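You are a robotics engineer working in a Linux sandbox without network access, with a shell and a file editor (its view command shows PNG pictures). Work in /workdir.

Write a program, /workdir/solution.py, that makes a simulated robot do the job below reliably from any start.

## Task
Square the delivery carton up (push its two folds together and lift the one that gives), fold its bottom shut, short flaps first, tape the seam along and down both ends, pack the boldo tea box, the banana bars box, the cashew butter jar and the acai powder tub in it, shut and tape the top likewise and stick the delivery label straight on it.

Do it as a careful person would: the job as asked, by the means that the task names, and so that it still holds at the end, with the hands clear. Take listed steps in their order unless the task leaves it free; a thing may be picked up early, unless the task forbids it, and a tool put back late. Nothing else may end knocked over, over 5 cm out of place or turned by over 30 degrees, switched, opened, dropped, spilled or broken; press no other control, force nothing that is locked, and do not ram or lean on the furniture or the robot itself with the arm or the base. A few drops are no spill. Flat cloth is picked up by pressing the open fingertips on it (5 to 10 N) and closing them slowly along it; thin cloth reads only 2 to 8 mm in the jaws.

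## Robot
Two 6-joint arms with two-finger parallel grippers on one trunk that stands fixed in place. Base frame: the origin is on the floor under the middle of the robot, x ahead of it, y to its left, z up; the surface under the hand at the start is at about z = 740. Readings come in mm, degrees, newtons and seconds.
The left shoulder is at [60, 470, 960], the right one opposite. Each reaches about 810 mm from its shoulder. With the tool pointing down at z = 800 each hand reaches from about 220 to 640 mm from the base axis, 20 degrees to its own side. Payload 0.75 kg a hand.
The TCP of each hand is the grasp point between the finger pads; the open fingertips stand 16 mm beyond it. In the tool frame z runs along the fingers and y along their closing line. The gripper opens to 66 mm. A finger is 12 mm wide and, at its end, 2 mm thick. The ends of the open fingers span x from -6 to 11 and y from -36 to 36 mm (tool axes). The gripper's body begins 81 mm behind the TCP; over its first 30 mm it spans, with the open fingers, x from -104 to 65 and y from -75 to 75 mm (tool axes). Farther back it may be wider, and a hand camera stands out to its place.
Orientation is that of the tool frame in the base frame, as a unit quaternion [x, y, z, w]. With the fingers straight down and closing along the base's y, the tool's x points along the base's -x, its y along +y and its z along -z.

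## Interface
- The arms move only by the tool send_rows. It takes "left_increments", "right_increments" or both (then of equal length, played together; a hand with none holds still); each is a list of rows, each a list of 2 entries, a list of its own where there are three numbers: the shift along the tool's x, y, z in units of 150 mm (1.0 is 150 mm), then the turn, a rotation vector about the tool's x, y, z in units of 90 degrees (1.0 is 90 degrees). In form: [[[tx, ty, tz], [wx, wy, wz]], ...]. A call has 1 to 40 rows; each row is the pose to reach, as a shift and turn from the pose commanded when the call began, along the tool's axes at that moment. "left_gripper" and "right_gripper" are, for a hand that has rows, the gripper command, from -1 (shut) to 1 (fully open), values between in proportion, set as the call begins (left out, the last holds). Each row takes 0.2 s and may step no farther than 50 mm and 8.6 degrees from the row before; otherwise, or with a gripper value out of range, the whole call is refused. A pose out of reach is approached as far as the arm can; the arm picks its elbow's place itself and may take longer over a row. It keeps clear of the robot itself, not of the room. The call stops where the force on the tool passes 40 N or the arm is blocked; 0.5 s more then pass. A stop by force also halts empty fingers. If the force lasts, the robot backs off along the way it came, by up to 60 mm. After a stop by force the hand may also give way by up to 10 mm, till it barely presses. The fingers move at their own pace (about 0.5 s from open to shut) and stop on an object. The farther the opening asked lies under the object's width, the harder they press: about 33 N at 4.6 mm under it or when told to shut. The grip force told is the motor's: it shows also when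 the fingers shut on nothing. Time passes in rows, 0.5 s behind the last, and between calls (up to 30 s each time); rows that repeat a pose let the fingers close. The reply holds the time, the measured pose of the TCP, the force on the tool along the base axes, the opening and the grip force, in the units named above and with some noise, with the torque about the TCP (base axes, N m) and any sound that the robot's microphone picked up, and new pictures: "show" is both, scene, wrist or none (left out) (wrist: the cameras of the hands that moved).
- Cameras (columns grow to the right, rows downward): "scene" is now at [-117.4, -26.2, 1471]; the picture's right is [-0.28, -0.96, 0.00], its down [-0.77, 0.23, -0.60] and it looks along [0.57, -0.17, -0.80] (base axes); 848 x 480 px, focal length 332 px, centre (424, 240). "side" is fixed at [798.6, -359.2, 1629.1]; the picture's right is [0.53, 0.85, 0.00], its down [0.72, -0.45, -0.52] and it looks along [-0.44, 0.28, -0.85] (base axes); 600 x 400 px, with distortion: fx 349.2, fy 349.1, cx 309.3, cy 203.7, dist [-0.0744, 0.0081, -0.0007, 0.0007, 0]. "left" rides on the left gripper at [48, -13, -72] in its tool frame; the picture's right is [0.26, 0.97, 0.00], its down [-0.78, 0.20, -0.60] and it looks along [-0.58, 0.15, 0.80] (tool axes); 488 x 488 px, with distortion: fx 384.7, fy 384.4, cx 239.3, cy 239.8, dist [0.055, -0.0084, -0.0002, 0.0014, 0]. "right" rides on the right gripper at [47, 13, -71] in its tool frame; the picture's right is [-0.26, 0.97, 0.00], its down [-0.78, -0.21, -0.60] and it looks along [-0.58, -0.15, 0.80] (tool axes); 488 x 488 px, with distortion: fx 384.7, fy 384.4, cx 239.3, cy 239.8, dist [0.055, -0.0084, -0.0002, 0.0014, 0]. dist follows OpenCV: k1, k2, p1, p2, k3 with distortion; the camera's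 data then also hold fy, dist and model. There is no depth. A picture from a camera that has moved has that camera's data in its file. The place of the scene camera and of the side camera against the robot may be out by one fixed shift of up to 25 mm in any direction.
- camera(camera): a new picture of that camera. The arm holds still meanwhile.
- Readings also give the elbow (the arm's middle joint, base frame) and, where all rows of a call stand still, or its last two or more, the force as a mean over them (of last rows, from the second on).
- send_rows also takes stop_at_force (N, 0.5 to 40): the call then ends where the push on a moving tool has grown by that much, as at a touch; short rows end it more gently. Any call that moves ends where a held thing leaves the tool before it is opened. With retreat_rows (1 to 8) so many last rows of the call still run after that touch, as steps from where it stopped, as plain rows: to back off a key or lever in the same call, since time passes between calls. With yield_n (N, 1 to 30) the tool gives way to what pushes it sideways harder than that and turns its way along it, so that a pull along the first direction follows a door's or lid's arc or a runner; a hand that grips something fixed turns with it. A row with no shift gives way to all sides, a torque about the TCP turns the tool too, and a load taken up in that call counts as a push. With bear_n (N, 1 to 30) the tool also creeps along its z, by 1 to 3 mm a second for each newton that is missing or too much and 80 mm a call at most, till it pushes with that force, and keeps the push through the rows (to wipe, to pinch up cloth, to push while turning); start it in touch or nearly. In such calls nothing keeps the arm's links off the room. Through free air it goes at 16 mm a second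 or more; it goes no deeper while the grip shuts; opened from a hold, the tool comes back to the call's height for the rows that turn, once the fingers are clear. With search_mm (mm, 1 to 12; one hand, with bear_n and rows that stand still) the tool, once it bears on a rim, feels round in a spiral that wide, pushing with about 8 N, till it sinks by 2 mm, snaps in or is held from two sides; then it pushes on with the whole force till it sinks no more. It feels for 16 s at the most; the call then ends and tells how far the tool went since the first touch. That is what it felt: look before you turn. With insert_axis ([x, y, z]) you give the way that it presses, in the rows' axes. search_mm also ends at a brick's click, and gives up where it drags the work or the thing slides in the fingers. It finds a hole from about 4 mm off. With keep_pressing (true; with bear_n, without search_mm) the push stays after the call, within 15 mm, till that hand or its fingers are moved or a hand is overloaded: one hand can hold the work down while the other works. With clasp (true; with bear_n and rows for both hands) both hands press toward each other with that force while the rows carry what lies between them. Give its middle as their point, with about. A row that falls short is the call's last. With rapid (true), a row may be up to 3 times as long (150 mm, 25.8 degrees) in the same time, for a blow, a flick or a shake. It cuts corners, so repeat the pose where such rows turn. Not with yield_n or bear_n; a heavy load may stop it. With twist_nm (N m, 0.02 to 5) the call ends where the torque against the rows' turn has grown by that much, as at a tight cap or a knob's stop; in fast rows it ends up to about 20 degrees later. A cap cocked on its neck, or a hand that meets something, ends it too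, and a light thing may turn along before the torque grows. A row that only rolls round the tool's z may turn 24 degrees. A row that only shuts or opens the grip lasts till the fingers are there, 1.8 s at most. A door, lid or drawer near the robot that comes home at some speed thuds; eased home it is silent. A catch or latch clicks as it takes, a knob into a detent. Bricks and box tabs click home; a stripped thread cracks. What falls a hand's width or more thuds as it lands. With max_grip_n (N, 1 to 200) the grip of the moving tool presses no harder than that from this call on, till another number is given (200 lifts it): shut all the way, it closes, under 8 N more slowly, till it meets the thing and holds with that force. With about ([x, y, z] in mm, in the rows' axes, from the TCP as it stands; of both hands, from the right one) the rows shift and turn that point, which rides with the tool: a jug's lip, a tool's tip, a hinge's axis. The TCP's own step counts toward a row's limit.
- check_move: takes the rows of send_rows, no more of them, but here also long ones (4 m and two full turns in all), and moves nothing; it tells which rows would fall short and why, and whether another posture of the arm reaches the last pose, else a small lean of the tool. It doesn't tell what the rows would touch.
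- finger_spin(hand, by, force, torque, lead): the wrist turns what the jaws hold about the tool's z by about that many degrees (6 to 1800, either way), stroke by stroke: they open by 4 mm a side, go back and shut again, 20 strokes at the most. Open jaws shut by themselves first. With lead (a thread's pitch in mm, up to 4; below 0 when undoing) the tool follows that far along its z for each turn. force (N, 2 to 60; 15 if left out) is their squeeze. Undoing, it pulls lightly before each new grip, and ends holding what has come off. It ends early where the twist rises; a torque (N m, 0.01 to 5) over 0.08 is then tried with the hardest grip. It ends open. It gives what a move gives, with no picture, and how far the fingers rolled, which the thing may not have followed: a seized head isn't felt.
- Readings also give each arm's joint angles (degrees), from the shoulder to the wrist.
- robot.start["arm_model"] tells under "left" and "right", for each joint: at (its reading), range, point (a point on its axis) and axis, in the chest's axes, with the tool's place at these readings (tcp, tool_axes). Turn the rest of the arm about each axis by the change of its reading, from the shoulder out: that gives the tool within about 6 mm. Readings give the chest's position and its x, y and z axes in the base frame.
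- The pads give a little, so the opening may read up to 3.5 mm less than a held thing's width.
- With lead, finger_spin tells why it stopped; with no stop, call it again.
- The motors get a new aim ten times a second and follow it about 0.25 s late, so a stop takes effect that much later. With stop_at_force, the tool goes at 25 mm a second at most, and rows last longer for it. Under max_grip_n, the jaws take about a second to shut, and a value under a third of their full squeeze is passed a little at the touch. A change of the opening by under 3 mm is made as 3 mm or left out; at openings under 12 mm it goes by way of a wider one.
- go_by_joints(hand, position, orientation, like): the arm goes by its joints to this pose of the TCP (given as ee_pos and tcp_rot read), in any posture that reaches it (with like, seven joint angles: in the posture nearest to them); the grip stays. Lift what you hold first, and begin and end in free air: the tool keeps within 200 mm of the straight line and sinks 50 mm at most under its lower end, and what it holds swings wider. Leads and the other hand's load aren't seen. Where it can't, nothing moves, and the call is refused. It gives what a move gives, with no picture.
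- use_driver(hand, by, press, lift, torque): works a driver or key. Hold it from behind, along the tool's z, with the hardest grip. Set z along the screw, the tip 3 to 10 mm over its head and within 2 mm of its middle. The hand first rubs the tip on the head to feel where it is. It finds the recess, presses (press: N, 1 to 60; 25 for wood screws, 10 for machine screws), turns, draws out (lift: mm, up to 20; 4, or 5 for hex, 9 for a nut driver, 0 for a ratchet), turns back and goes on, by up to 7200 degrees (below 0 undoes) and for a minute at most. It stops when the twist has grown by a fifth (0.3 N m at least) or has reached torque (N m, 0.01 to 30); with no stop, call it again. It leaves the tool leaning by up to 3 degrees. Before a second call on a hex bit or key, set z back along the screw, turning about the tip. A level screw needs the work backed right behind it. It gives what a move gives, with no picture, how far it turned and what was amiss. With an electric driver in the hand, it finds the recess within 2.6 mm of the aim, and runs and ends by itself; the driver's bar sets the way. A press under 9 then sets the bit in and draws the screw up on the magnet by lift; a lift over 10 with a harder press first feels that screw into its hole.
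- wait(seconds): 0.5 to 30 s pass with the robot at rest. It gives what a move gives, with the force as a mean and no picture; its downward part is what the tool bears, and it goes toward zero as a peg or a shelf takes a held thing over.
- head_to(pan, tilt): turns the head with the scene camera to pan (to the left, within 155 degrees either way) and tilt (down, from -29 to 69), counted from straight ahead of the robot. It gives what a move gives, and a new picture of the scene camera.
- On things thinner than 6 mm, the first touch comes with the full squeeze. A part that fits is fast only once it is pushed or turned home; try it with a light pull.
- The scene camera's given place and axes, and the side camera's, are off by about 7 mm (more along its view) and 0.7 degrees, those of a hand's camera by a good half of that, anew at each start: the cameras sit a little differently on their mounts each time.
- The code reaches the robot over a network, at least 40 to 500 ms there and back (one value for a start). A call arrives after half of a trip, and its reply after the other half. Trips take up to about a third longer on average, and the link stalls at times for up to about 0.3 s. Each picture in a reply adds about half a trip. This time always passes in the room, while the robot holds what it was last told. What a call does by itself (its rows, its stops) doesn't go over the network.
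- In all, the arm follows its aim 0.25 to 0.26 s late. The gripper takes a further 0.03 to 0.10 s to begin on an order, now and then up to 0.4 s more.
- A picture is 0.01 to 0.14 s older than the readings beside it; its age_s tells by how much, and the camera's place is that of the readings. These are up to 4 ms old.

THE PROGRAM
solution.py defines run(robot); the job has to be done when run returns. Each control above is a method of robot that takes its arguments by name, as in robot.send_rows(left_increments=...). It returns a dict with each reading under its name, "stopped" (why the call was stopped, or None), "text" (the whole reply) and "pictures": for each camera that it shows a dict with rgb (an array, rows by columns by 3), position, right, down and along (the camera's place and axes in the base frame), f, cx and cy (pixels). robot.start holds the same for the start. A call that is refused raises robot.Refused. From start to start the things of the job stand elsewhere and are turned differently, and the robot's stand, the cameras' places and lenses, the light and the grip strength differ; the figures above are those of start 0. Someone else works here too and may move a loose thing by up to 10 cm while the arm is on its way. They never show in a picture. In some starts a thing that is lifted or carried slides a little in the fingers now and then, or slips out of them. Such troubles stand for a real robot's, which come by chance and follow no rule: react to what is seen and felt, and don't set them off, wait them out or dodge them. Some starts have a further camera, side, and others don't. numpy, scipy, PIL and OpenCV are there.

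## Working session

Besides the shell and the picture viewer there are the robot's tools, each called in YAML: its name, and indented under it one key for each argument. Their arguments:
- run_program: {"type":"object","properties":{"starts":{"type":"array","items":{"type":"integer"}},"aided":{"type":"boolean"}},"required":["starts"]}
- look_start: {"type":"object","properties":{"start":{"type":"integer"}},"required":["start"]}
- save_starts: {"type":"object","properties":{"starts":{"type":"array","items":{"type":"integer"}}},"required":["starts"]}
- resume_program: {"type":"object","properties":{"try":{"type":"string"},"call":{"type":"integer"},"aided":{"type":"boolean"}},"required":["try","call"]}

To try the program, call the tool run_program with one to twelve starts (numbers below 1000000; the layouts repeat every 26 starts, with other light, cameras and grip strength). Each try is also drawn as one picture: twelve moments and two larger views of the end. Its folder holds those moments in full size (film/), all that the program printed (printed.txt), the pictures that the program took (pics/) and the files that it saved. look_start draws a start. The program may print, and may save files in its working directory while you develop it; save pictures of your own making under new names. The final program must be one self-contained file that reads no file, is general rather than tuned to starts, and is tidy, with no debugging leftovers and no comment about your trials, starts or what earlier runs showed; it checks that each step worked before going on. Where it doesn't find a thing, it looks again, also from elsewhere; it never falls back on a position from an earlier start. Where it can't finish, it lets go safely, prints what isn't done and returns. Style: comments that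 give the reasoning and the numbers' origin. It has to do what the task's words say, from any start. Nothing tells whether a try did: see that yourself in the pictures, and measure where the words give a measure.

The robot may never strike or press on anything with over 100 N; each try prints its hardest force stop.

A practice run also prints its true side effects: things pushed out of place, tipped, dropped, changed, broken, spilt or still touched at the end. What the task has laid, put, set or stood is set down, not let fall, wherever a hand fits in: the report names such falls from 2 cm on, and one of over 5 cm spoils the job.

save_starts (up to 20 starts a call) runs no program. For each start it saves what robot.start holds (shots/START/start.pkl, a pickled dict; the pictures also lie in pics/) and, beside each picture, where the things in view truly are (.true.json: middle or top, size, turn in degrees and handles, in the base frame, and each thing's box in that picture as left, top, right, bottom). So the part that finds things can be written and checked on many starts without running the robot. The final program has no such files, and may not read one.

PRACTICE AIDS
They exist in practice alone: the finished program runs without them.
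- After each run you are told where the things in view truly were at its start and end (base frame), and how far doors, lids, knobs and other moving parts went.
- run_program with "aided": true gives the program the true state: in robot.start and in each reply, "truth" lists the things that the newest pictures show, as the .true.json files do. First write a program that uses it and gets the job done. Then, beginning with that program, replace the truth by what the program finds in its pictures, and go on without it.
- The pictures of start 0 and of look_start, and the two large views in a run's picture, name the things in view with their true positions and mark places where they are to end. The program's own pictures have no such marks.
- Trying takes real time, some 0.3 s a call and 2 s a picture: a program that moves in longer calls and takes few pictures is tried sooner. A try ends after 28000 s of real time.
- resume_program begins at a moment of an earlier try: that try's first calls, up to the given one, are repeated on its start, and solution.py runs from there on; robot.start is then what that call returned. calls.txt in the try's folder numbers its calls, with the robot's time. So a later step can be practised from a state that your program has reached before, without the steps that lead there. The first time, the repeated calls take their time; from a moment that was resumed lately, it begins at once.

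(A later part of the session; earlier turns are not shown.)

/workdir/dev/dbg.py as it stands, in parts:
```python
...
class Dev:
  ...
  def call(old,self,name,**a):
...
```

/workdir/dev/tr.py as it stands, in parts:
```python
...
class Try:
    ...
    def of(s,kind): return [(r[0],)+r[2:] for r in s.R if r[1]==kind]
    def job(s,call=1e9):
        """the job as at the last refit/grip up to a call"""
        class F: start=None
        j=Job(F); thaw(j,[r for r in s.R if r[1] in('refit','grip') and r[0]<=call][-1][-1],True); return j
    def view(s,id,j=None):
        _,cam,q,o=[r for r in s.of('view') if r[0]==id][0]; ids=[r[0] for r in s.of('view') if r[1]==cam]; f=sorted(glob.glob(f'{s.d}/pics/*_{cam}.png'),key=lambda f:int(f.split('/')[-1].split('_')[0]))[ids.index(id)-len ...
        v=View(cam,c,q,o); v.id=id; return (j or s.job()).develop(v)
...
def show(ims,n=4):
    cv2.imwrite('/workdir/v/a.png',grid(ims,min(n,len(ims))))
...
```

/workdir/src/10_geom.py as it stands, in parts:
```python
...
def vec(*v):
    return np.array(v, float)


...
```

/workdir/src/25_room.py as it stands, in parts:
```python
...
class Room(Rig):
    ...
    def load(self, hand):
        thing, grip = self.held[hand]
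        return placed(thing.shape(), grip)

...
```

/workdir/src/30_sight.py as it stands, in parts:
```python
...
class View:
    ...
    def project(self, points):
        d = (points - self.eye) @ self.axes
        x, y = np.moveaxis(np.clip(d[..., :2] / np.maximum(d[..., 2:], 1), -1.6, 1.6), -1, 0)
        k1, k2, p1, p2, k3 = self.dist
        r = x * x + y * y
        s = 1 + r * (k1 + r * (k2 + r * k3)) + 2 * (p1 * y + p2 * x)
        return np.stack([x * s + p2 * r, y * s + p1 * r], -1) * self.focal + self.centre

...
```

run_program:
  starts: [8,2,14,0,19]
  aided: true

```text
start 8: the program ran to its end; ended at 637 s after 359 calls; force stops 0; side effects: none; picture: runs/079_start8/film.png
truly, at the start (base frame, mm): delivery carton middle [481.0, -144.0, 742.0], turned -74.0 degrees; boldo tea box middle [329.0, 47.0, 770.0], turned -66.0 degrees; delivery carton inside top [438.0, -156.0, 818.0], turned -74.0 degrees; banana bars box middle [461.0, 230.0, 761.0], turned -167.0 degrees; cashew butter jar middle [445.0, 87.0, 773.0], turned 72.0 degrees; acai powder tub middle [329.0, 262.0, 777.0], turned 134.0 degrees; delivery label middle [643.0, 153.0, 815.0], turned -75.0 degrees; delivery carton left bottom flap middle [390.0, -134.0, 748.0], turned to 0.0 degrees (shut 90.0, open 0.0); delivery carton front bottom flap middle [396.0, -168.0, 742.0], turned to 0.0 degrees (shut 90.0, open 0.0); delivery carton left wall middle [472.0, -110.0, 748.0], turned to 2.0 degrees (shut 90.0, open 0.0); delivery carton back bottom flap middle [437.0, -313.0, 751.0], turned to 0.0 degrees (shut 90.0, open 0.0); delivery carton right bottom flap middle [450.0, -345.0, 744.0], turned to -0.0 degrees (shut 90.0, open 0.0); delivery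 carton left top flap middle [553.0, -87.0, 748.0], turned to 0.0 degrees (shut 90.0, open 0.0); delivery carton back wall middle [522.0, -288.0, 751.0], turned to 178.0 degrees (shut 90.0, open 0.0); delivery carton front top flap middle [567.0, -120.0, 742.0], turned to 0.0 degrees (shut 90.0, open 0.0); delivery carton back top flap middle [608.0, -264.0, 751.0], turned to 0.0 degrees (shut 90.0, open 0.0)
truly, at the end (base frame, mm): delivery carton middle [385.0, -154.0, 792.0], turned 31.0 degrees; boldo tea box middle [357.0, 367.0, 770.0], turned -44.0 degrees; delivery carton inside top [425.0, -220.0, 748.0], turned 31.0 degrees; banana bars box middle [461.0, 230.0, 761.0], turned -167.0 degrees; cashew butter jar middle [413.0, 426.0, 773.0], turned 175.0 degrees; acai powder tub middle [329.0, 262.0, 777.0], turned 134.0 degrees; delivery label middle [643.0, 153.0, 815.0], turned -75.0 degrees; delivery carton left top flap middle [332.0, -276.0, 877.0], turned to 0.0 degrees (shut 90.0, open 0.0); delivery carton back top flap middle [471.0, -282.0, 881.0], turned to 0.1 degrees (shut 90.0, open 0.0); delivery carton front top flap middle [385.0, -155.0, 881.0], turned to 1.3 degrees (shut 90.0, open 0.0); delivery carton left wall middle [332.0, -276.0, 792.0], turned to 87.4 degrees (shut 90.0, open 0.0)
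truly, parts that move: delivery carton left bottom flap turns from 90 (shut) to 0 (open) degrees: 0 at the start, 0 to 103.6 on the way, 89.9 at the end; delivery carton front bottom flap turns from 90 (shut) to 0 (open) degrees: 0 at the start, -0.1 to 90.3 on the way, 90.2 at the end; delivery carton left wall turns from 90 (shut) to 0 (open) degrees: 2 at the start, 2 to 135 on the way, 87.4 at the end; delivery carton back bottom flap turns from 90 (shut) to 0 (open) degrees: 0 at the start, -3 to 90.3 on the way, 90.2 at the end; delivery carton right bottom flap turns from 90 (shut) to 0 (open) degrees: -0 at the start, -0 to 97.8 on the way, 89.9 at the end; delivery carton left top flap turns from 90 (shut) to 0 (open) degrees: 0 at the start, 0 to 0 on the way, 0 at the end; delivery carton back wall turns from 90 (shut) to 0 (open) degrees: 178 at the start, 45 to 178 on the way, 92.6 at the end; delivery carton front top flap turns from 90 (shut) to 0 (open) degrees: 0 at the start, -2.7 to 4 on the way, 1.3 at the end

start 2: the program ran to its end; ended at 680 s after 368 calls; force stops 0; side effects: none; picture: runs/079_start2/film.png
truly, at the start (base frame, mm): delivery carton middle [515.0, -51.0, 742.0], turned -74.0 degrees; boldo tea box middle [318.0, 165.0, 770.0], turned -28.0 degrees; delivery carton inside top [473.0, -63.0, 818.0], turned -74.0 degrees; banana bars box middle [440.0, 120.0, 761.0], turned 83.0 degrees; cashew butter jar middle [306.0, 310.0, 773.0], turned 152.0 degrees; acai powder tub middle [414.0, 368.0, 777.0], turned 67.0 degrees; delivery label middle [561.0, 186.0, 815.0], turned -52.0 degrees; delivery carton left bottom flap middle [424.0, -41.0, 748.0], turned to 0.0 degrees (shut 90.0, open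 0.0); delivery carton front bottom flap middle [430.0, -76.0, 742.0], turned to 0.0 degrees (shut 90.0, open 0.0); delivery carton back bottom flap middle [472.0, -220.0, 751.0], turned to 0.0 degrees (shut 90.0, open 0.0); delivery carton left wall middle [506.0, -17.0, 748.0], turned to 2.0 degrees (shut 90.0, open 0.0); delivery carton back wall middle [557.0, -195.0, 751.0], turned to 178.0 degrees (shut 90.0, open 0.0); delivery carton left top flap middle [587.0, 6.0, 748.0], turned to 0.0 degrees (shut 90.0, open 0.0); delivery carton front top flap middle [601.0, -26.0, 742.0], turned to 0.0 degrees (shut 90.0, open 0.0); delivery carton back top flap middle [642.0, -170.0, 751.0], turned to 0.0 degrees (shut 90.0, open 0.0); label feeder middle [582.0, 203.0, 777.0], turned -52.0 degrees
truly, at the end (base frame, mm): delivery carton middle [409.0, -155.0, 792.0], turned 32.0 degrees; boldo tea box middle [567.0, 487.0, 770.0], turned 158.0 degrees; delivery carton inside top [449.0, -220.0, 748.0], turned 32.0 degrees; banana bars box middle [421.0, 471.0, 761.0], turned 155.0 degrees; cashew butter jar middle [306.0, 310.0, 773.0], turned 152.0 degrees; acai powder tub middle [414.0, 368.0, 777.0], turned 67.0 degrees; delivery label middle [561.0, 186.0, 815.0], turned -52.0 degrees; delivery carton left top flap middle [357.0, -277.0, 877.0], turned to 0.0 degrees (shut 90.0, open 0.0); delivery carton back top flap middle [495.0, -282.0, 881.0], turned to 0.7 degrees (shut 90.0, open 0.0); delivery carton front top flap middle [409.0, -155.0, 881.0], turned to 0.4 degrees (shut 90.0, open 0.0); delivery carton left wall middle [357.0, -277.0, 792.0], turned to 87.4 degrees (shut 90.0, open 0.0)
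truly, parts that move: delivery carton left bottom flap turns from 90 (shut) to 0 (open) degrees: 0 at the start, 0 to 104.1 on the way, 89.9 at the end; delivery carton front bottom flap turns from 90 (shut) to 0 (open) degrees: 0 at the start, 0 to 90.4 on the way, 90.3 at the end; delivery carton back bottom flap turns from 90 (shut) to 0 (open) degrees: 0 at the start, -2.7 to 90.3 on the way, 90.3 at the end; delivery carton left wall turns from 90 (shut) to 0 (open) degrees: 2 at the start, 2 to 135 on the way, 87.4 at the end; delivery carton back wall turns from 90 (shut) to 0 (open) degrees: 178 at the start, 45 to 178 on the way, 92.6 at the end; delivery carton left top flap turns from 90 (shut) to 0 (open) degrees: 0 at the start, 0 to 0 on the way, 0 at the end; delivery carton front top flap turns from 90 (shut) to 0 (open) degrees: 0 at the start, -2.1 to 1.9 on the way, 0.4 at the end; delivery carton back top flap turns from 90 (shut) to 0 (open) degrees: 0 at the start, -0.3 to 2.5 on the way, 0.7 at the end

start 14: the program ran to its end; ended at 737 s after 414 calls; force stops 1, the hardest at 40 N; side effects: none; picture: runs/079_start14/film.png
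truly, at the start (base frame, mm): delivery carton middle [494.0, -122.0, 742.0], turned -87.0 degrees; boldo tea box middle [350.0, 119.0, 770.0], turned -76.0 degrees; delivery carton inside top [449.0, -124.0, 818.0], turned -87.0 degrees; banana bars box middle [516.0, 120.0, 761.0], turned -158.0 degrees; cashew butter jar middle [456.0, 366.0, 773.0], turned -75.0 degrees; acai powder tub middle [441.0, 256.0, 777.0], turned 126.0 degrees; delivery label middle [661.0, 174.0, 815.0], turned -67.0 degrees; delivery carton left bottom flap middle [407.0, -91.0, 748.0], turned to 0.0 degrees (shut 90.0, open 0.0); delivery carton front bottom flap middle [405.0, -126.0, 742.0], turned to 0.0 degrees (shut 90.0, open 0.0); delivery carton left wall middle [492.0, -87.0, 748.0], turned to 2.0 degrees (shut 90.0, open 0.0); delivery carton back bottom flap middle [412.0, -276.0, 751.0], turned to 0.0 degrees (shut 90.0, open 0.0); delivery carton left top flap middle [577.0, -83.0, 748.0], turned to 0.0 degrees (shut 90.0, open 0.0); delivery carton back wall middle [501.0, -272.0, 751.0], turned to 178.0 degrees (shut 90.0, open 0.0); delivery carton front top flap middle [582.0, -117.0, 742.0], turned to 0.0 degrees (shut 90.0, open 0.0); delivery carton back top flap middle [590.0, -267.0, 751.0], turned to 0.0 degrees (shut 90.0, open 0.0); delivery carton right top flap middle [588.0, -302.0, 744.0], turned to -0.0 degrees (shut 90.0, open 0.0)
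truly, at the end (base frame, mm): boldo tea box middle [534.0, 427.0, 770.0], turned -31.0 degrees; delivery carton inside top [488.0, -225.0, 748.0], turned 50.0 degrees; banana bars box middle [357.0, 407.0, 761.0], turned -167.0 degrees; cashew butter jar middle [456.0, 366.0, 773.0], turned -75.0 degrees; acai powder tub middle [441.0, 256.0, 777.0], turned 126.0 degrees; delivery label middle [661.0, 174.0, 815.0], turned -67.0 degrees; delivery carton left top flap middle [418.0, -309.0, 877.0], turned to 0.0 degrees (shut 90.0, open 0.0); delivery carton back top flap middle [550.0, -269.0, 881.0], turned to 1.2 degrees (shut 90.0, open 0.0); delivery carton left wall middle [418.0, -309.0, 792.0], turned to 87.4 degrees (shut 90.0, open 0.0); delivery carton front top flap middle [428.0, -176.0, 881.0], turned to -0.7 degrees (shut 90.0, open 0.0)
truly, parts that move: delivery carton left bottom flap turns from 90 (shut) to 0 (open) degrees: 0 at the start, 0 to 104.7 on the way, 90 at the end; delivery carton front bottom flap turns from 90 (shut) to 0 (open) degrees: 0 at the start, 0 to 90.4 on the way, 90.3 at the end; delivery carton left wall turns from 90 (shut) to 0 (open) degrees: 2 at the start, 2 to 135 on the way, 87.4 at the end; delivery carton back bottom flap turns from 90 (shut) to 0 (open) degrees: 0 at the start, -2.7 to 90.4 on the way, 90.3 at the end; delivery carton left top flap turns from 90 (shut) to 0 (open) degrees: 0 at the start, 0 to 0 on the way, 0 at the end; delivery carton back wall turns from 90 (shut) to 0 (open) degrees: 178 at the start, 45 to 178 on the way, 92.6 at the end; delivery carton front top flap turns from 90 (shut) to 0 (open) degrees: 0 at the start, -9.1 to 12.1 on the way, -0.7 at the end; delivery carton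 back top flap turns from 90 (shut) to 0 (open) degrees: 0 at the start, 0 to 3 on the way, 1.2 at the end

start 0: the program ran to its end; ended at 608 s after 388 calls; force stops 0; side effects: none; picture: runs/079_start0/film.png
truly, at the start (base frame, mm): boldo tea box middle [259.0, 185.0, 770.0], turned 67.0 degrees; delivery carton inside top [339.0, -188.0, 818.0], turned -92.0 degrees; banana bars box middle [415.0, 50.0, 761.0], turned -15.0 degrees; cashew butter jar middle [389.0, 217.0, 773.0], turned 52.0 degrees; acai powder tub middle [558.0, -55.0, 777.0], turned 93.0 degrees; delivery label middle [535.0, 95.0, 815.0], turned -87.0 degrees; label feeder middle [561.0, 96.0, 777.0], turned -87.0 degrees; delivery carton back wall middle [379.0, -339.0, 751.0], turned to 178.0 degrees (shut 90.0, open 0.0); delivery carton back top flap middle [467.0, -342.0, 751.0], turned to 0.0 degrees (shut 90.0, open 0.0); delivery carton back bottom flap middle [290.0, -336.0, 751.0], turned to 0.0 degrees (shut 90.0, open 0.0); delivery carton left bottom flap middle [300.0, -152.0, 748.0], turned to 0.0 degrees (shut 90.0, open 0.0); delivery carton left wall middle [385.0, -154.0, 748.0], turned to 2.0 degrees (shut 90.0, open 0.0); delivery carton front top flap middle [472.0, -193.0, 742.0], turned to 0.0 degrees (shut 90.0, open 0.0); delivery carton front bottom flap middle [295.0, -187.0, 742.0], turned to 0.0 degrees (shut 90.0, open 0.0); delivery carton left top flap middle [470.0, -157.0, 748.0], turned to 0.0 degrees (shut 90.0, open 0.0); leaflet middle [736.0, -259.0, 873.0], turned -87.0 degrees
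truly, at the end (base frame, mm): boldo tea box middle [259.0, 185.0, 770.0], turned 67.0 degrees; delivery carton inside top [292.0, -9.0, 911.0], turned -177.0 degrees; banana bars box middle [435.0, 346.0, 761.0], turned 7.0 degrees; cashew butter jar middle [389.0, 217.0, 773.0], turned 52.0 degrees; acai powder tub middle [558.0, 347.0, 777.0], turned 130.0 degrees; delivery label middle [535.0, 95.0, 815.0], turned -87.0 degrees
truly, parts that move: delivery carton back wall turns from 90 (shut) to 0 (open) degrees: 178 at the start, 45 to 178 on the way, 92.5 at the end; delivery carton back top flap turns from 90 (shut) to 0 (open) degrees: 0 at the start, -0.3 to 4 on the way, 1.6 at the end; delivery carton back bottom flap turns from 90 (shut) to 0 (open) degrees: 0 at the start, -2.6 to 90.3 on the way, 90.3 at the end; delivery carton left bottom flap turns from 90 (shut) to 0 (open) degrees: 0 at the start, 0 to 104.6 on the way, 90 at the end; delivery carton left wall turns from 90 (shut) to 0 (open) degrees: 2 at the start, 2 to 135 on the way, 87.5 at the end; delivery carton front top flap turns from 90 (shut) to 0 (open) degrees: 0 at the start, -4.3 to 1.9 on the way, -0.9 at the end; delivery carton front bottom flap turns from 90 (shut) to 0 (open) degrees: 0 at the start, 0 to 90.3 on the way, 90.3 at the end; delivery carton left top flap turns from 90 (shut) to 0 (open) degrees: 0 at the start, 0 to 0 on the way, 0 at the end

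start 19: the program ran to its end; ended at 627 s after 327 calls; force stops 0; side effects: none; picture: runs/079_start19/film.png
truly, at the start (base frame, mm): delivery carton middle [390.0, -133.0, 742.0], turned -74.0 degrees; boldo tea box middle [394.0, 66.0, 770.0], turned -109.0 degrees; delivery carton inside top [347.0, -145.0, 818.0], turned -74.0 degrees; banana bars box middle [529.0, 83.0, 761.0], turned 62.0 degrees; cashew butter jar middle [401.0, 183.0, 773.0], turned -109.0 degrees; acai powder tub middle [446.0, 281.0, 777.0], turned 71.0 degrees; delivery label middle [657.0, 156.0, 815.0], turned -83.0 degrees; delivery carton left bottom flap middle [298.0, -123.0, 748.0], turned to 0.0 degrees (shut 90.0, open 0.0); delivery carton left wall middle [380.0, -99.0, 748.0], turned to 2.0 degrees (shut 90.0, open 0.0); delivery carton front bottom flap middle [304.0, -157.0, 742.0], turned to 0.0 degrees (shut 90.0, open 0.0); delivery carton left top flap middle [462.0, -76.0, 748.0], turned to 0.0 degrees (shut 90.0, open 0.0); delivery carton front top flap middle [475.0, -109.0, 742.0], turned to 0.0 degrees (shut 90.0, open 0.0); delivery carton back bottom flap middle [345.0, -302.0, 751.0], turned to 0.0 degrees (shut 90.0, open 0.0); delivery carton back wall middle [431.0, -277.0, 751.0], turned to 178.0 degrees (shut 90.0, open 0.0); delivery carton back top flap middle [516.0, -253.0, 751.0], turned to 0.0 degrees (shut 90.0, open 0.0)
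truly, at the end (base frame, mm): delivery carton middle [388.0, -153.0, 792.0], turned 31.0 degrees; boldo tea box middle [415.0, 427.0, 770.0], turned 17.0 degrees; delivery carton inside top [428.0, -219.0, 748.0], turned 31.0 degrees; banana bars box middle [529.0, 83.0, 761.0], turned 62.0 degrees; cashew butter jar middle [401.0, 183.0, 773.0], turned -109.0 degrees; acai powder tub middle [446.0, 281.0, 777.0], turned 71.0 degrees; delivery label middle [657.0, 156.0, 815.0], turned -83.0 degrees; delivery carton left top flap middle [335.0, -275.0, 877.0], turned to -0.0 degrees (shut 90.0, open 0.0); delivery carton back top flap middle [473.0, -282.0, 881.0], turned to 0.2 degrees (shut 90.0, open 0.0); delivery carton front top flap middle [389.0, -154.0, 881.0], turned to 1.2 degrees (shut 90.0, open 0.0); delivery carton left wall middle [335.0, -275.0, 792.0], turned to 87.4 degrees (shut 90.0, open 0.0); delivery carton right top flap middle [526.0, -160.0, 877.0], turned to 0.0 degrees (shut 90.0, open 0.0)
truly, parts that move: delivery carton left bottom flap turns from 90 (shut) to 0 (open) degrees: 0 at the start, 0 to 108.3 on the way, 89.9 at the end; delivery carton left wall turns from 90 (shut) to 0 (open) degrees: 2 at the start, 2 to 135 on the way, 87.4 at the end; delivery carton front bottom flap turns from 90 (shut) to 0 (open) degrees: 0 at the start, -1.2 to 90.3 on the way, 90.3 at the end; delivery carton left top flap turns from 90 (shut) to 0 (open) degrees: 0 at the start, 0 to 0 on the way, -0 at the end; delivery carton front top flap turns from 90 (shut) to 0 (open) degrees: 0 at the start, -1.8 to 5.1 on the way, 1.2 at the end; delivery carton back bottom flap turns from 90 (shut) to 0 (open) degrees: 0 at the start, -2.2 to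 90.3 on the way, 90.2 at the end; delivery carton back wall turns from 90 (shut) to 0 (open) degrees: 178 at the start, 45 to 178 on the way, 92.6 at the end; delivery carton back top flap turns from 90 (shut) to 0 (open) degrees: 0 at the start, 0 to 2.4 on the way, 0.2 at the end
```

```bash
cd /workdir; ./sm 079; W=150 ./lg 8 '^== 4' 75
```

```text
--- 079_start0: 0 1 2 3 4 4 5 5 5  END #384 t602 real 1585
4 #287   a move was stopped: stopped in row 8 (right hand): the arm was blocked; the commanded pose is now the measured one < lose_track < play < move < do < do < tape:2048
5 #379   the hands have no room to turn the carton over < turn_over:2074
5 #379   the hands have no room to turn the carton over < turn_over:2074
5 #379   the hands have no room to turn the carton over < turn_over:2074
--- 079_start14: 0 1 2 3 4 4 5 6 6 6  END #410 t732 real 1885
4 #281   a move was stopped: stopped in row 8 (left hand): the force on the tool passed its limit at 40 N (the readings are from after the stop); the commanded pose is now the measured one <
6 #394   the carton has been moved < confirm < steer < pack:2097
6 #394   the carton has been moved < confirm < steer < pack:2097
6 #394   the carton has been moved < confirm < steer < pack:2097
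--- 079_start19: 0 1 2 3 4 5 5 5  END #323 t618 real 1554
5 #289   the carton is not where it should be < follow < turn_over:2087
5 #289   the hands have no room to turn the carton over < turn_over:2074
5 #289   the hands have no room to turn the carton over < turn_over:2074
5 #289 PRINT Gave up, as the hands have no room to turn the carton over. Not done: turn the carton over; pack the boldo tea box; pack the banana bars box; pack the cashew butter jar; pack th
--- 079_start2: 0 1 2 3 4 5 5 5  END #364 t673 real 1660
5 #330   the carton is not where it should be < follow < turn_over:2087
5 #330   the hands have no room to turn the carton over < turn_over:2074
5 #330   the hands have no room to turn the carton over < turn_over:2074
5 #330 PRINT Gave up, as the hands have no room to turn the carton over. Not done: turn the carton over; pack the boldo tea box; pack the banana bars box; pack the cashew butter jar; pack th
--- 079_start8: 0 1 2 3 4 5 6 6 6  END #355 t633 real 1497
6 #328   the carton has been moved < confirm < steer < pack:2097
6 #328   the carton has been moved < confirm < steer < pack:2097
6 #328   the carton has been moved < confirm < steer < pack:2097
6 #328 PRINT Gave up, as the carton has been moved. Not done: pack the boldo tea box; pack the banana bars box; pack the cashew butter jar; pack the acai powder tub; shut the top; tape the t
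--- /workdir/runs/079_start8
== 4 tape the bottom #227 t396 real 914
    see carton [232, 233] 0.44 [424,-134,916,-25,85,51,89,50,0] d[-1,0,0,0,-1,0,1,-1,0]
  #234 t409 over L m[1,0,0] F[6,-4,3] o66 
  #235 t410 near L m[0,1,0] F[1,-1,4] o66 
  #237 t412 press L m[-1,2,-4] F[5,-5,23] o66 C[464,-66,866] y154 t90 W87 B:90,90,90,90 
    see carton [238] 0.54 [425,-133,916,-25,90,88,90,91,0] d[1,1,0,0,0,-2,0,1,0]
    see tape gun [239] 0.71 [466,-519,767,11] d[0,0,0,0]
    see tape gun [241, 242] 0.65 [467,-520,767,11] d[0,0,0,0]
  #243 t419 over R m[-1,1,-1] F[-3,1,2] o44 
  #246 t422 down R m[2,-1,1] F[2,-1,3] o44 C[464,-66,866] y154 t90 W87 B:90,90,90,90 
  #249 t428 up R m[-1,-1,0] F[9,-8,-10] o22 C[464,-66,866] y154 t90 W87 B:90,90,90,90 
    grip [-0.   0.  -0.7] [-0.2  0.3  0.1]
  #256 t442 behind R m[-1,1,-5] F[1,1,0] o22 W87 B:90,90,90,90 
  #260 t446 stick R m[13,-9,2] F[14,6,-9] o23 W87 B:90,90,90,90 
  #262 t448 climb R m[12,-9,0] F[7,1,-12] o23 W87 B:90,90,90,90 
  #264 t451 mount R m[1,-1,1] F[12,9,-6] o22 W87 B:90,90,90,90 
  ! 265 send_rows ['heard: rip'] None
  #266 t453 begin R m[2,-3,17] F[9,5,2] o22 W87 B:90,90,90,90 
  #268 t454 away L m[-3,-1,0] F[1,-2,-7] o66 W87 B:90,90,89,90 
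  ! 270 send_rows ['heard: rip, rip'] None
  #271 t462 run R m[3,-3,18] F[6,6,4] o22 W87 B:90,90,89,90 
  ! 272 send_rows ['heard: rip, rip'] None
  #273 t466 dip R m[0,0,4] F[0,2,7] o23 W87 B:90,90,89,90 
  #278 t475 press L m[-2,2,-3] F[3,0,18] o66 W87 B:90,90,90,90 T:?,0,-1,? 
  #280 t478 dismount R m[-1,-2,-3] F[-1,2,0] o22 W87 B:90,90,90,90 T:?,?,0,1 
  #282 t480 lean R m[-11,-4,-2] F[-7,10,-11] o22 W87 B:90,90,90,90 T:?,?,0,1 
  ! 283 send_rows ['heard: rip'] None
  #284 t482 descend R m[-11,-2,-3] F[-3,2,3] o23 W87 B:90,90,90,90 T:?,?,0,1 
  #286 t483 cut0 R m[-6,-1,-3] F[-5,9,-12] o23 W87 B:90,90,90,90 
  #288 t485 cut1 R m[-4,-1,-4] F[-5,9,-11] o23 W87 B:90,90,90,90 
  #290 t488 cut2 R m[-15,-2,-2] F[-5,0,-11] o23 W87 B:90,90,90,90 T:?,0,3,? 
  ! 291 send_rows ['heard: snap'] None
  #292 t489 cut3 R m[-9,-1,-2] F[-4,0,-11] o23 W87 B:90,90,90,90 T:?,0,4,? 
  #294 t492 away R m[0,0,-6] F[0,2,-11] o23 W87 B:90,90,90,90 T:?,0,2,? 
  #296 t493 away L m[-1,2,-1] F[1,-1,-7] o66 W87 B:90,90,90,90 T:?,0,2,? 
  #304 t516 down R m[2,1,2] F[7,-2,-2] o22 C[465,-64,866] y154 t90 W87 B:90,?,90,90 
  #307 t518 up R m[-1,0,1] F[0,0,-6] o45 W87 B:90,90,90,90 
    see carton [308] 0.58 [427,-131,916,-25,90,88,90,92,0] d[2,2,0,0,0,0,0,1,0]
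== 5 turn the carton over #308 t518 real 1264
    see carton [315] 0.59 [427,-132,916,-25,90,89,89,92,0] d[0,0,0,0,0,0,-1,0,0]
  #319 t552 meet L m[2,1,0] F[-7,10,6] o66 R m[0,-2,0] F[-8,-3,6] o66 W87 B:90,90,90,90 
  #328 t568 away L m[-1,-1,1] F[12,-12,-9] o66 R m[-1,1,0] F[4,-1,-9] o66 C[385,-154,792] y31 t90 W87 B:89,89,?,? T:0,0,1,0 
    see carton [330] 0.41 [428,-218,844,33,1,1,0,3,90] d[-2,2,0,-2,1,1,0,3,0]
== 6 pack the boldo tea box #330 t574 real 1375
    see carton [334] 0.39 [428,-218,844,33,1,1,0,3,90] NO
  EXC Trouble: the carton has been moved < confirm:1848 < steer:1949 < pack:2097 < go:2298
  RECOVER
    see carton [336] 0.41 [427,-217,844,32,2,1,0,3,90] d[0,0,0,0,1,0,0,0,0]
    see leaflet [336] 0.53 [695,-223,739,3] d[0,1,0,0]
    see label feeder [336] 0.55 [666,161,738,15] d[1,1,0,0]
    see banana bars box [336] 0.70 [460,232,739,13] d[1,1,0,0]
    see acai powder tub [336] 0.59 [326,263,740,0] d[0,0,0,0]
    see cashew butter jar [336] 0.53 [411,427,738,103] d[0,0,0,0]
    see boldo tea box [336] 0.56 [356,368,740,-44] d[0,0,0,0]
    see tape gun [336] 0.70 [472,-518,767,17] d[4,0,0,0]
== 6 pack the boldo tea box #336 t586 real 1396
    see carton [338] 0.39 [427,-217,844,32,2,1,0,3,90] NO
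  EXC Trouble: the carton has been moved < confirm:1848 < steer:1949 < pack:2097 < go:2298
  RECOVER
    see carton [340] 0.41 [427,-217,844,32,2,1,0,3,90] NO
    see leaflet [340] 0.54 [695,-223,739,3] d[0,0,0,0]
    see label feeder [340] 0.55 [666,161,738,15] d[0,0,0,0]
    see banana bars box [340] 0.71 [460,232,739,13] d[0,0,0,0]
    see acai powder tub [340] 0.59 [326,263,740,0] d[0,0,0,0]
    see cashew butter jar [340] 0.53 [411,427,738,103] d[0,0,0,0]
    see boldo tea box [340] 0.57 [355,368,740,-44] d[0,0,0,0]
    see tape gun [340] 0.71 [473,-517,767,17] d[1,1,0,0]
    see carton [340] 0.41 [427,-217,844,32,2,1,0,3,90] NO
    see carton [344] 0.00 [427,-217,844,32,2,1,0,3,90] NO
    see carton [347] 0.29 [427,-217,844,32,2,1,0,3,90] NO
    see carton [350] 0.38 [426,-216,844,33,2,2,0,4,90] d[-1,1,0,1,0,1,0,1,0]
== 6 pack the boldo tea box #351 t624 real 1481
    see carton [353] 0.37 [426,-216,844,33,2,2,0,4,90] NO
  EXC Trouble: the carton has been moved < confirm:1848 < steer:1949 < pack:2097 < go:2298
  RECOVER
```

```bash
cd /workdir/dev && cat pic.py; sed -n '/def shows/,/^def calibrate/p' ../src/30_sight.py | tail -n +8 | head -50; python3 pic.py 079_start8 296 308 330 334
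```

```text
"""pic.py try call.. : the carton in those pictures, with the model's state of that time"""
from tr import *
T=Try(sys.argv[1] if '_' in sys.argv[1] else int(sys.argv[1])); ims=[]; S=int(os.environ.get('S',380))
for c in map(int,sys.argv[2:]):
    c=max(r[0] for r in T.of('view') if r[0]<=c); j=T.job(max(c,T.of('refit')[0][0])); v=T.view(c,j); t={t.name.split()[-1]:t for t in [j.carton,j.gun,j.feeder]}[os.environ.get('T','carton')]
    if v.name!='scene': ims.append(cv2.resize(v.rgb[::-1,::-1,::-1],(S,S))); continue
    m=v.project(t.state[:3]+vec(0,0,float(os.environ.get('UP',0)))); k=S/float(os.environ.get('B',200))
    a=cv2.warpAffine(np.ascontiguousarray(v.rgb[:,:,::-1]),np.array([[k,0,S/2-k*m[0]],[0,k,S/2-k*m[1]]]),(S,S),flags=cv2.INTER_CUBIC); cv2.putText(a,str(c),(4,16),0,.6,(255,0,255),2); ims.append(a)
show(ims,int(os.environ.get('N',4)))
            ray = (points - self.eye) @ axes + 1e-9
            half = np.maximum(half - 0.7, 0.01)[:, None] * np.sign(ray)
            enter, leave = ((-half - start) / ray).max(2), ((half - start) / ray).min(2)
            seen &= ~(enter < np.minimum(leave, 0.998)).any(0)
        return seen

    @cached_property
    def tones(self):
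        """Brightness, red against blue, green against both; as logarithms, so that shade shifts only the first."""
        logs = np.log(cv2.GaussianBlur(np.float32(self.rgb), None, 1.5 if self.name in HANDS else 0.7) + 16)
        return cv2.transform(logs, np.float32([[1 / 3] * 3, [1, 0, -1], [-0.5, 1, -0.5]]))

    @cached_property
    def contrast(self):
        """The picture in shades that put an edge where it truly is, colour counting for more than shadow."""
        blurred = cv2.GaussianBlur(np.float32(self.rgb), None, 1.5 if self.name in HANDS else 0.6)
        return cv2.transform(blurred, np.float32([[0.25] * 3, [1, 0, -1], [-0.7, 1.4, -0.7]]))

    @cached_property
    def grain(self):
        """The cosine and sine of twice the angle of the edges' normal; faint or tangled edges count little."""
        gx, gy = (cv2.Sobel(self.contrast, -1, *order) / 8 for order in ((1, 0), (0, 1)))
        xx, yy, xy = (gx * gx).sum(2), (gy * gy).sum(2), (gx * gy).sum(2)
        field = np.dstack([xx - yy, 2 * xy]) / (xx + yy + 40)[..., None]
        return cv2.GaussianBlur(field, None, 3.0 if self.name in HANDS else 1.0)

    def likeness(self, points, colour):
        """From 0 to 1, how like a colour the picture is at points. Bright light pales the strong colours."""
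        colour = vec(*COLOURS[colour])
        off = (look_up(self.tones, self.project(points)) - self.white - colour) / (vec(0.3, 0.1, 0.06) + abs(colour) / 4)
        return np.exp(-0.5 * (off * off).sum(-1))


def look_up(image, pixels):
    """An image's values at pixels; 0 outside it."""
    u, v = np.moveaxis(np.rint(pixels).astype(int), -1, 0)
    inside = (u > 2) & (v > 2) & (u < image.shape[1] - 3) & (v < image.shape[0] - 3)
    values = image[v * inside, u * inside]
    values[~inside] = 0
    return values


def skew_of(a, b, base):
    """By what angle two rays, from cameras a base apart, miss each other."""
    u, v = np.cross(base, a), np.cross(base, b)
    return np.degrees((u * b).sum(-1) / np.sqrt((u * u).sum(-1) + (v * v).sum(-1) + 1e-9))


def calibrate(views):
```

View /workdir/v/a.png

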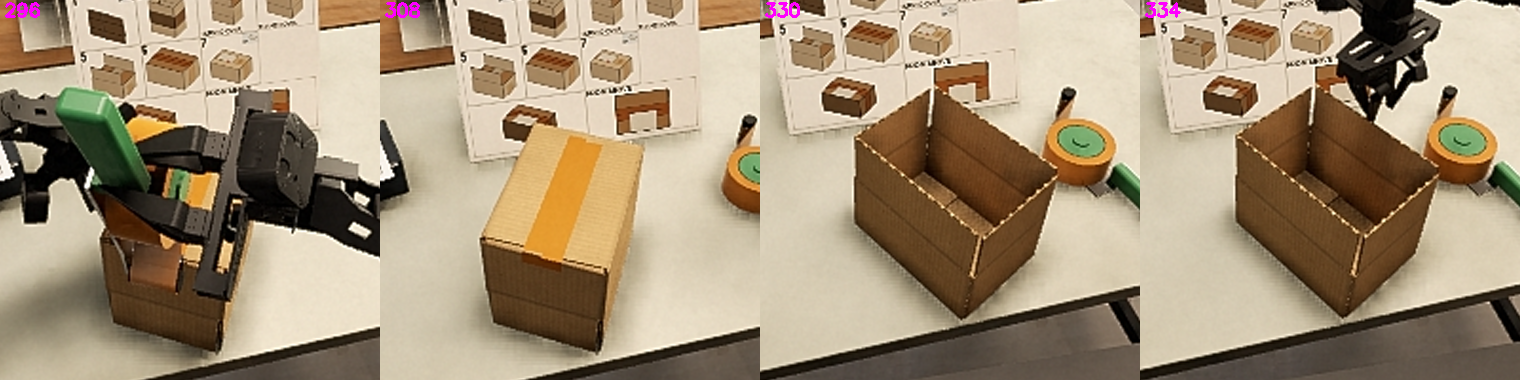

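```bash
cd /workdir; for s in 2 19 0 14; do echo "-- $s"; sed -n '/^== 4/,/^== 5/p' runs/079_start$s/log.txt | grep -E 'grip|heard|EXC| (behind|stick|climb|mount|begin|run|dip|dismount|lean|descend|cut.) ' | sed "s/ F\[[-0-9,]*\]//g; s/ t[0-9]* / /; s/ o2.*//; s/send_rows ..heard://; s/'. None//" | cut -c1-100 | tr -s ' ' | tr '\n' ';'; echo; done; cat dev/t2.py | head -5; ls runs/072*/; cut -c1-170 runs/072*/log.txt | head -70
```

```text
-- 2
 grip [0.9 0. 3.1] [-0.1 1.2 0. ]; #238 behind R m[0,-4,-2]; #242 stick R m[13,-9,2]; ! 243 rip, rip; #244 climb R m[13,-8,-3]; ! 245 rip; #246 mount R m[-1,2,2]; ! 247 rip; #248 begin R m[3,-2,20]; ! 252 rip, rip; #253 run R m[3,-5,21]; ! 254 rip, rip; #255 dip R m[0,2,7]; #262 dismount R m[0,-1,-4]; #264 lean R m[-15,-2,-4]; ! 265 rip; #266 descend R m[-18,-4,-3]; #268 cut0 R m[-12,-3,-3]; #270 cut1 R m[-11,-2,-4]; ! 271 snap; #272 cut2 R m[-12,-2,-6];
-- 19
 grip [ 1.6 -0.1 1. ] [-0.2 1.2 -0.1]; #222 behind R m[0,-1,-5]; #225 stick R m[15,-10,2]; ! 226 rip, rip; #227 climb R m[14,-10,-2]; #229 mount R m[1,-1,-1]; ! 230 rip; #231 begin R m[3,-4,17]; ! 235 rip, rip; #236 run R m[3,-3,18]; ! 237 rip, rip; #238 dip R m[1,0,7]; #245 dismount R m[-1,-1,-2]; #247 lean R m[-11,-3,-4]; ! 248 rip; #249 descend R m[-14,-3,-3]; #251 cut0 R m[-9,-2,-4]; #253 cut1 R m[-8,-1,-5]; #255 cut2 R m[-15,-2,-4]; ! 256 snap; #257 cut3 R m[-10,-2,-3];
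-- 0
 grip [ 2.4 -0.1 1.7] [-0.1 1.7 0. ]; #265 behind R m[-1,0,-4]; #269 stick R m[14,-8,0]; ! 270 rip, rip; #271 climb R m[14,-9,-4]; ! 272 rip; #273 mount R m[11,-7,3]; #275 begin R m[16,-10,19]; #280 run R m[11,-4,-2]; ! 281 snap; #282 dip R m[26,3,5]; EXC <run_path>.Trouble: a move was stopped: stopped in row 8 (right hand): the arm was blocked; th; grip [ 1.1 -0. -0.2] [-0.2 -0.6 0.3]; #332 behind R m[-3,1,-6]; #336 stick R m[15,-11,4]; ! 337 rip, rip', 'stops so far: 1; #338 climb R m[14,-11,0]; #340 mount R m[2,0,1]; ! 341 rip', 'stops so far: 1; #342 begin R m[4,-5,19]; ! 346 rip, rip', 'stops so far: 1; #347 run R m[4,-3,20]; ! 348 rip, rip', 'stops so far: 1; #349 dip R m[0,0,8]; #354 dismount R m[-1,-1,-3]; #356 lean R m[-13,-2,-4]; ! 357 rip', 'stops so far: 1; #358 descend R m[-17,-1,-2]; ! 359 rip', 'stops so far: 1; #360 cut0 R m[-11,-2,-5]; #362 cut1 R m[-10,-2,-5]; ! 363 snap', 'stops so far: 1; #364 cut2 R m[-10,0,-5];
-- 14
 grip [ 1.8 -0.1 -0.7] [0.3 3.3 0. ]; #243 behind R m[-2,-1,-5]; #247 stick R m[12,-9,0]; #249 climb R m[12,-9,-3]; #251 mount R m[1,-1,0]; ! 252 rip; #253 begin R m[2,-4,19]; ! 257 rip, rip; #258 run R m[0,-3,20]; ! 259 rip; #260 dip R m[-1,1,6]; #267 dismount R m[14,0,1]; #269 lean R m[0,-1,-2]; #271 descend R m[-10,-1,1]; #273 cut0 R m[-13,-3,5]; #275 cut1 R m[-22,-1,9]; #277 cut2 R m[-29,1,17]; #279 cut3 R m[-34,2,25]; #281 cut4 R m[-37,3,30]; EXC <run_path>.Trouble: a move was stopped: stopped in row 8 (left hand): the force on the tool pa; ! 284 snap', 'stops so far: 1, the hardest at 40 N; grip [-0.1 -0. -0.9] [-0.1 0.8 0. ]; #325 behind R m[-2,0,-5]; #328 stick R m[13,-8,2]; #330 climb R m[12,-9,-1]; #332 mount R m[2,-1,0]; ! 333 rip', 'stops so far: 1, the hardest at 40 N; #334 begin R m[2,-4,19]; ! 338 rip, rip', 'stops so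 far: 1, the hardest at 40 N; #339 run R m[2,-3,20]; ! 340 rip, rip', 'stops so far: 1, the hardest at 40 N; #341 dip R m[-2,-1,5]; #348 dismount R m[12,1,1]; #350 lean R m[-1,0,-2]; #352 descend R m[-11,-1,3]; #354 cut0 R m[-15,-2,4]; #356 cut1 R m[-24,0,9]; #358 cut2 R m[-31,1,17]; #360 cut3 R m[-35,1,26]; #362 cut4 R m[-39,4,28]; ! 368 snap', 'stops so far: 1, the hardest at 40 N;
from tr import *
ims=[]
for s in (11,14,20):
    T=Try(s); c=T.of('grip')[0][0]; j=T.job(c); parts=placed(j.load('right'),j.pose('right'))
    for k in (1,2):
calls.txt
ck_over.pkl
ck_taped.pkl
film
film.png
joints.pkl
log.txt
pics
printed.txt
solution.py
  hold L #240 t520 miss [-3,2,-4] F [-1,2,22] o 66.0
  TRUE  C[470, -89, 792] y-28 tilt90 W=90 B:l?,r?,f?,b? T:l90,r90,f89,b90 
  ! 251 send_rows ['heard: rip'] None
wall #251 aim [83,0,-48] hand [117,-5,-49] true [126,10,-48] tw 2 dr 6 F [15,8,-12] Mz -1.02 o 22.1 | C [434,-157,845] [0,0,-27] Lmiss [-3,0,-4] flaps [90,90]
  ! 252 send_rows ['heard: rip'] None
up #252 aim [83,0,-32] hand [115,-7,-36] true [126,8,-36] tw 3 dr 6 F [7,1,-13] Mz -0.91 o 22.1 | C [434,-157,845] [0,0,-27] Lmiss [-3,0,-4] flaps [90,90]
up #253 aim [83,0,-15] hand [114,-7,-19] true [126,8,-19] tw 3 dr 6 F [5,1,-13] Mz -0.91 o 22.2 | C [434,-157,845] [0,0,-27] Lmiss [-3,0,-4] flaps [90,90]
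  ! 254 send_rows ['heard: rip'] None
up #254 aim [83,0,2] hand [114,-7,-2] true [126,6,-3] tw 3 dr 6 F [6,2,-12] Mz -0.91 o 22.2 | C [434,-157,845] [0,0,-27] Lmiss [-3,0,-4] flaps [90,90]
  ! 255 send_rows ['heard: rip'] None
edge #255 aim [88,0,15] hand [88,0,15] true [93,13,16] tw 1 dr 6 F [12,8,-9] Mz -0.00 o 21.9 | C [434,-157,845] [0,0,-27] Lmiss [-3,0,-4] flaps [90,90]
  ! 256 send_rows ['heard: rip'] None
top #256 aim [73,0,-3] hand [80,3,13] true [81,12,15] tw -0 dr 5 F [9,5,0] Mz 0.12 o 21.8 | C [434,-157,845] [0,0,-27] Lmiss [-3,0,-4] flaps [90,90]
Lup #257 aim [73,0,-3] hand [79,3,13] true [81,13,15] tw -0 dr 5 F [9,5,0] Mz 0.08 o 21.8 | C [434,-157,845] [0,0,-27] Lmiss [0,-1,4] flaps [90,90]
  ! 261 send_rows ['heard: rip, rip'] None
top #261 aim [-45,0,-5] hand [-41,7,13] true [-42,13,15] tw -1 dr 3 F [6,6,3] Mz 0.30 o 21.9 | C [434,-157,845] [0,0,-27] Lmiss [-1,2,2] flaps [90,90]
  ! 262 send_rows ['heard: rip, rip'] None
top #262 aim [-119,0,-13] hand [-109,4,5] true [-102,10,12] tw 3 dr 3 F [2,-5,6] Mz -0.82 o 22.1 | C [434,-157,845] [0,0,-27] Lmiss [-1,2,2] flaps [90,90]
  brace L #264 t568 miss [-3,0,-4] F [4,-4,17] o 66.0
  TRUE  C[470, -89, 792] y-28 tilt90 W=90 B:l?,r?,f?,b? T:l90,r90,f90,b90 
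edge #265 aim [-128,0,-7] hand [-131,-1,-13] true [-128,1,-13] tw 0 dr 2 F [1,-6,2] Mz 0.33 o 21.8 | C [434,-157,845] [0,0,-27] Lmiss [-2,-1,-4] flaps [90,90]
  ! 266 send_rows ['heard: rip'] None
press #266 aim [-105,0,11] hand [-128,2,-6] true [-127,3,-8] tw -1 dr 2 F [-8,6,-7] Mz 0.88 o 21.9 | C [434,-157,845] [0,0,-27] Lmiss [-2,-1,-4] flaps [90,90]
  ! 267 send_rows ['heard: rip'] None
down #267 aim [-105,0,-5] hand [-126,2,-17] true [-127,0,-23] tw -2 dr 1 F [-3,-6,2] Mz 0.66 o 22.1 | C [434,-157,845] [0,0,-27] Lmiss [-2,-1,-4] flaps [90,90]
down #268 aim [-102,0,-21] hand [-126,3,-32] true [-127,1,-37] tw -2 dr 0 F [-6,2,2] Mz 0.69 o 22.1 | C [434,-157,845] [0,0,-27] Lmiss [-2,-1,-4] flaps [90,90]
  ! 269 send_rows ['heard: rip'] None
cut36 #269 aim [-106,0,-32] hand [-124,1,-41] true [-127,-4,-46] tw -2 dr 0 F [-6,6,-16] Mz 0.66 o 22.1 | C [434,-157,845] [0,0,-27] Lmiss [-2,-1,-4] flaps [90,90]
cut46 #270 aim [-104,0,-37] hand [-122,-1,-46] true [-127,-5,-50] tw -2 dr 0 F [-6,7,-15] Mz 0.64 o 22.1 | C [434,-157,845] [0,0,-27] Lmiss [-2,-1,-4] flaps [90,90]
  ! 271 send_rows ['heard: snap'] None
cut58 #271 aim [-106,0,-41] hand [-124,1,-48] true [-129,-3,-51] tw -2 dr 0 F [-5,6,-13] Mz 0.60 o 22.1 | C [434,-157,845] [0,0,-27] Lmiss [-2,-1,-4] flaps [90,90]
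away #272 aim [-158,0,62] hand [-162,-4,55] true [-168,-7,52] tw -2 dr 1 F [0,3,-12] Mz 0.18 o 22.1 | C [434,-157,845] [0,0,-27] Lmiss [-2,-1,-4] flaps [90,90]
== checkpoint taped call 281 t 600.9 real 201
over 293 [4,36,108] yaw 0 tilt 33 [872.0, 929.0] C [470.0, -89.0, 792.0]
   L #293 t624 miss [-4,0,0] F [-5,10,3] o 0.0
== checkpoint over call 295 t 625.7 real 234
touch 297 [3,39,76] yaw 0 tilt 28 [845.0, 894.0] C [470.0, -89.0, 792.0]
   L #297 t628 miss [0,1,0] F [0,0,4] o 0.0
down 299 [1,36,62] yaw 0 tilt 2 [845.0, 863.0] C [470.0, -89.0, 792.0]
   L #299 t630 miss [1,-1,3] F [-5,11,5] o 0.0
back 302 [-32,43,62] yaw 4 tilt 13 [845.0, 864.0] C [442.0, -68.0, 792.0]
   L #302 t634 miss [3,0,0] F [5,-14,-7] o 8.1
press 306 [-137,138,52] yaw 10 tilt 0 [845.0, 845.0] C [389.0, 66.0, 792.0]
   L #306 t642 miss [1,2,-1] F [5,-9,-5] o 8.1
wipe 308 [-167,141,52] yaw 3 tilt 0 [845.0, 845.0] C [369.0, 80.0, 792.0]
   L #308 t644 miss [1,2,-1] F [4,-8,-4] o 8.1
end 310 [-167,141,52] yaw 3 tilt 0 [845.0, 845.0] C [369.0, 80.0, 792.0]
END calls 310 real 279
```

```bash
cd /workdir/dev && cat > pics.py <<'E'
"""pics.py try:call[,call] .. : the carton in those pictures"""
from tr import *
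ims=[]; S=int(os.environ.get('S',380))
for a in sys.argv[1:]:
  n,cs=a.split(':'); T=Try(n if '_' in n else int(n))
  for c in cs.split(','):
    c=pickle.load(open(f'{T.d}/{c}.pkl','rb'))[1] if c[0]=='c' else int(c)
    c=max(r[0] for r in T.of('view') if r[0]<=c); j=T.job(max(c,T.of('refit')[0][0])); v=T.view(c,j); t={t.name.split()[-1]:t for t in [j.carton,j.gun,j.feeder]}[os.environ.get('T','carton')]
    if v.name!='scene': ims.append(cv2.resize(v.rgb[::-1,::-1,::-1],(S,S))); continue
    m=v.project(t.state[:3]+vec(0,0,float(os.environ.get('UP',0)))); k=S/float(os.environ.get('B',200))
    a=cv2.warpAffine(np.ascontiguousarray(v.rgb[:,:,::-1]),np.array([[k,0,S/2-k*m[0]],[0,k,S/2-k*m[1]]]),(S,S),flags=cv2.INTER_CUBIC); cv2.putText(a,f'{n}:{c}',(4,16),0,.6,(255,0,255),2); ims.append(a)
show(ims,int(os.environ.get('N',4)))
E
B=170 UP=-20 python3 pics.py 2:ck5 19:ck5 0:ck5 14:ck5 14:260,267,271,277
```

```text
(no output)
```

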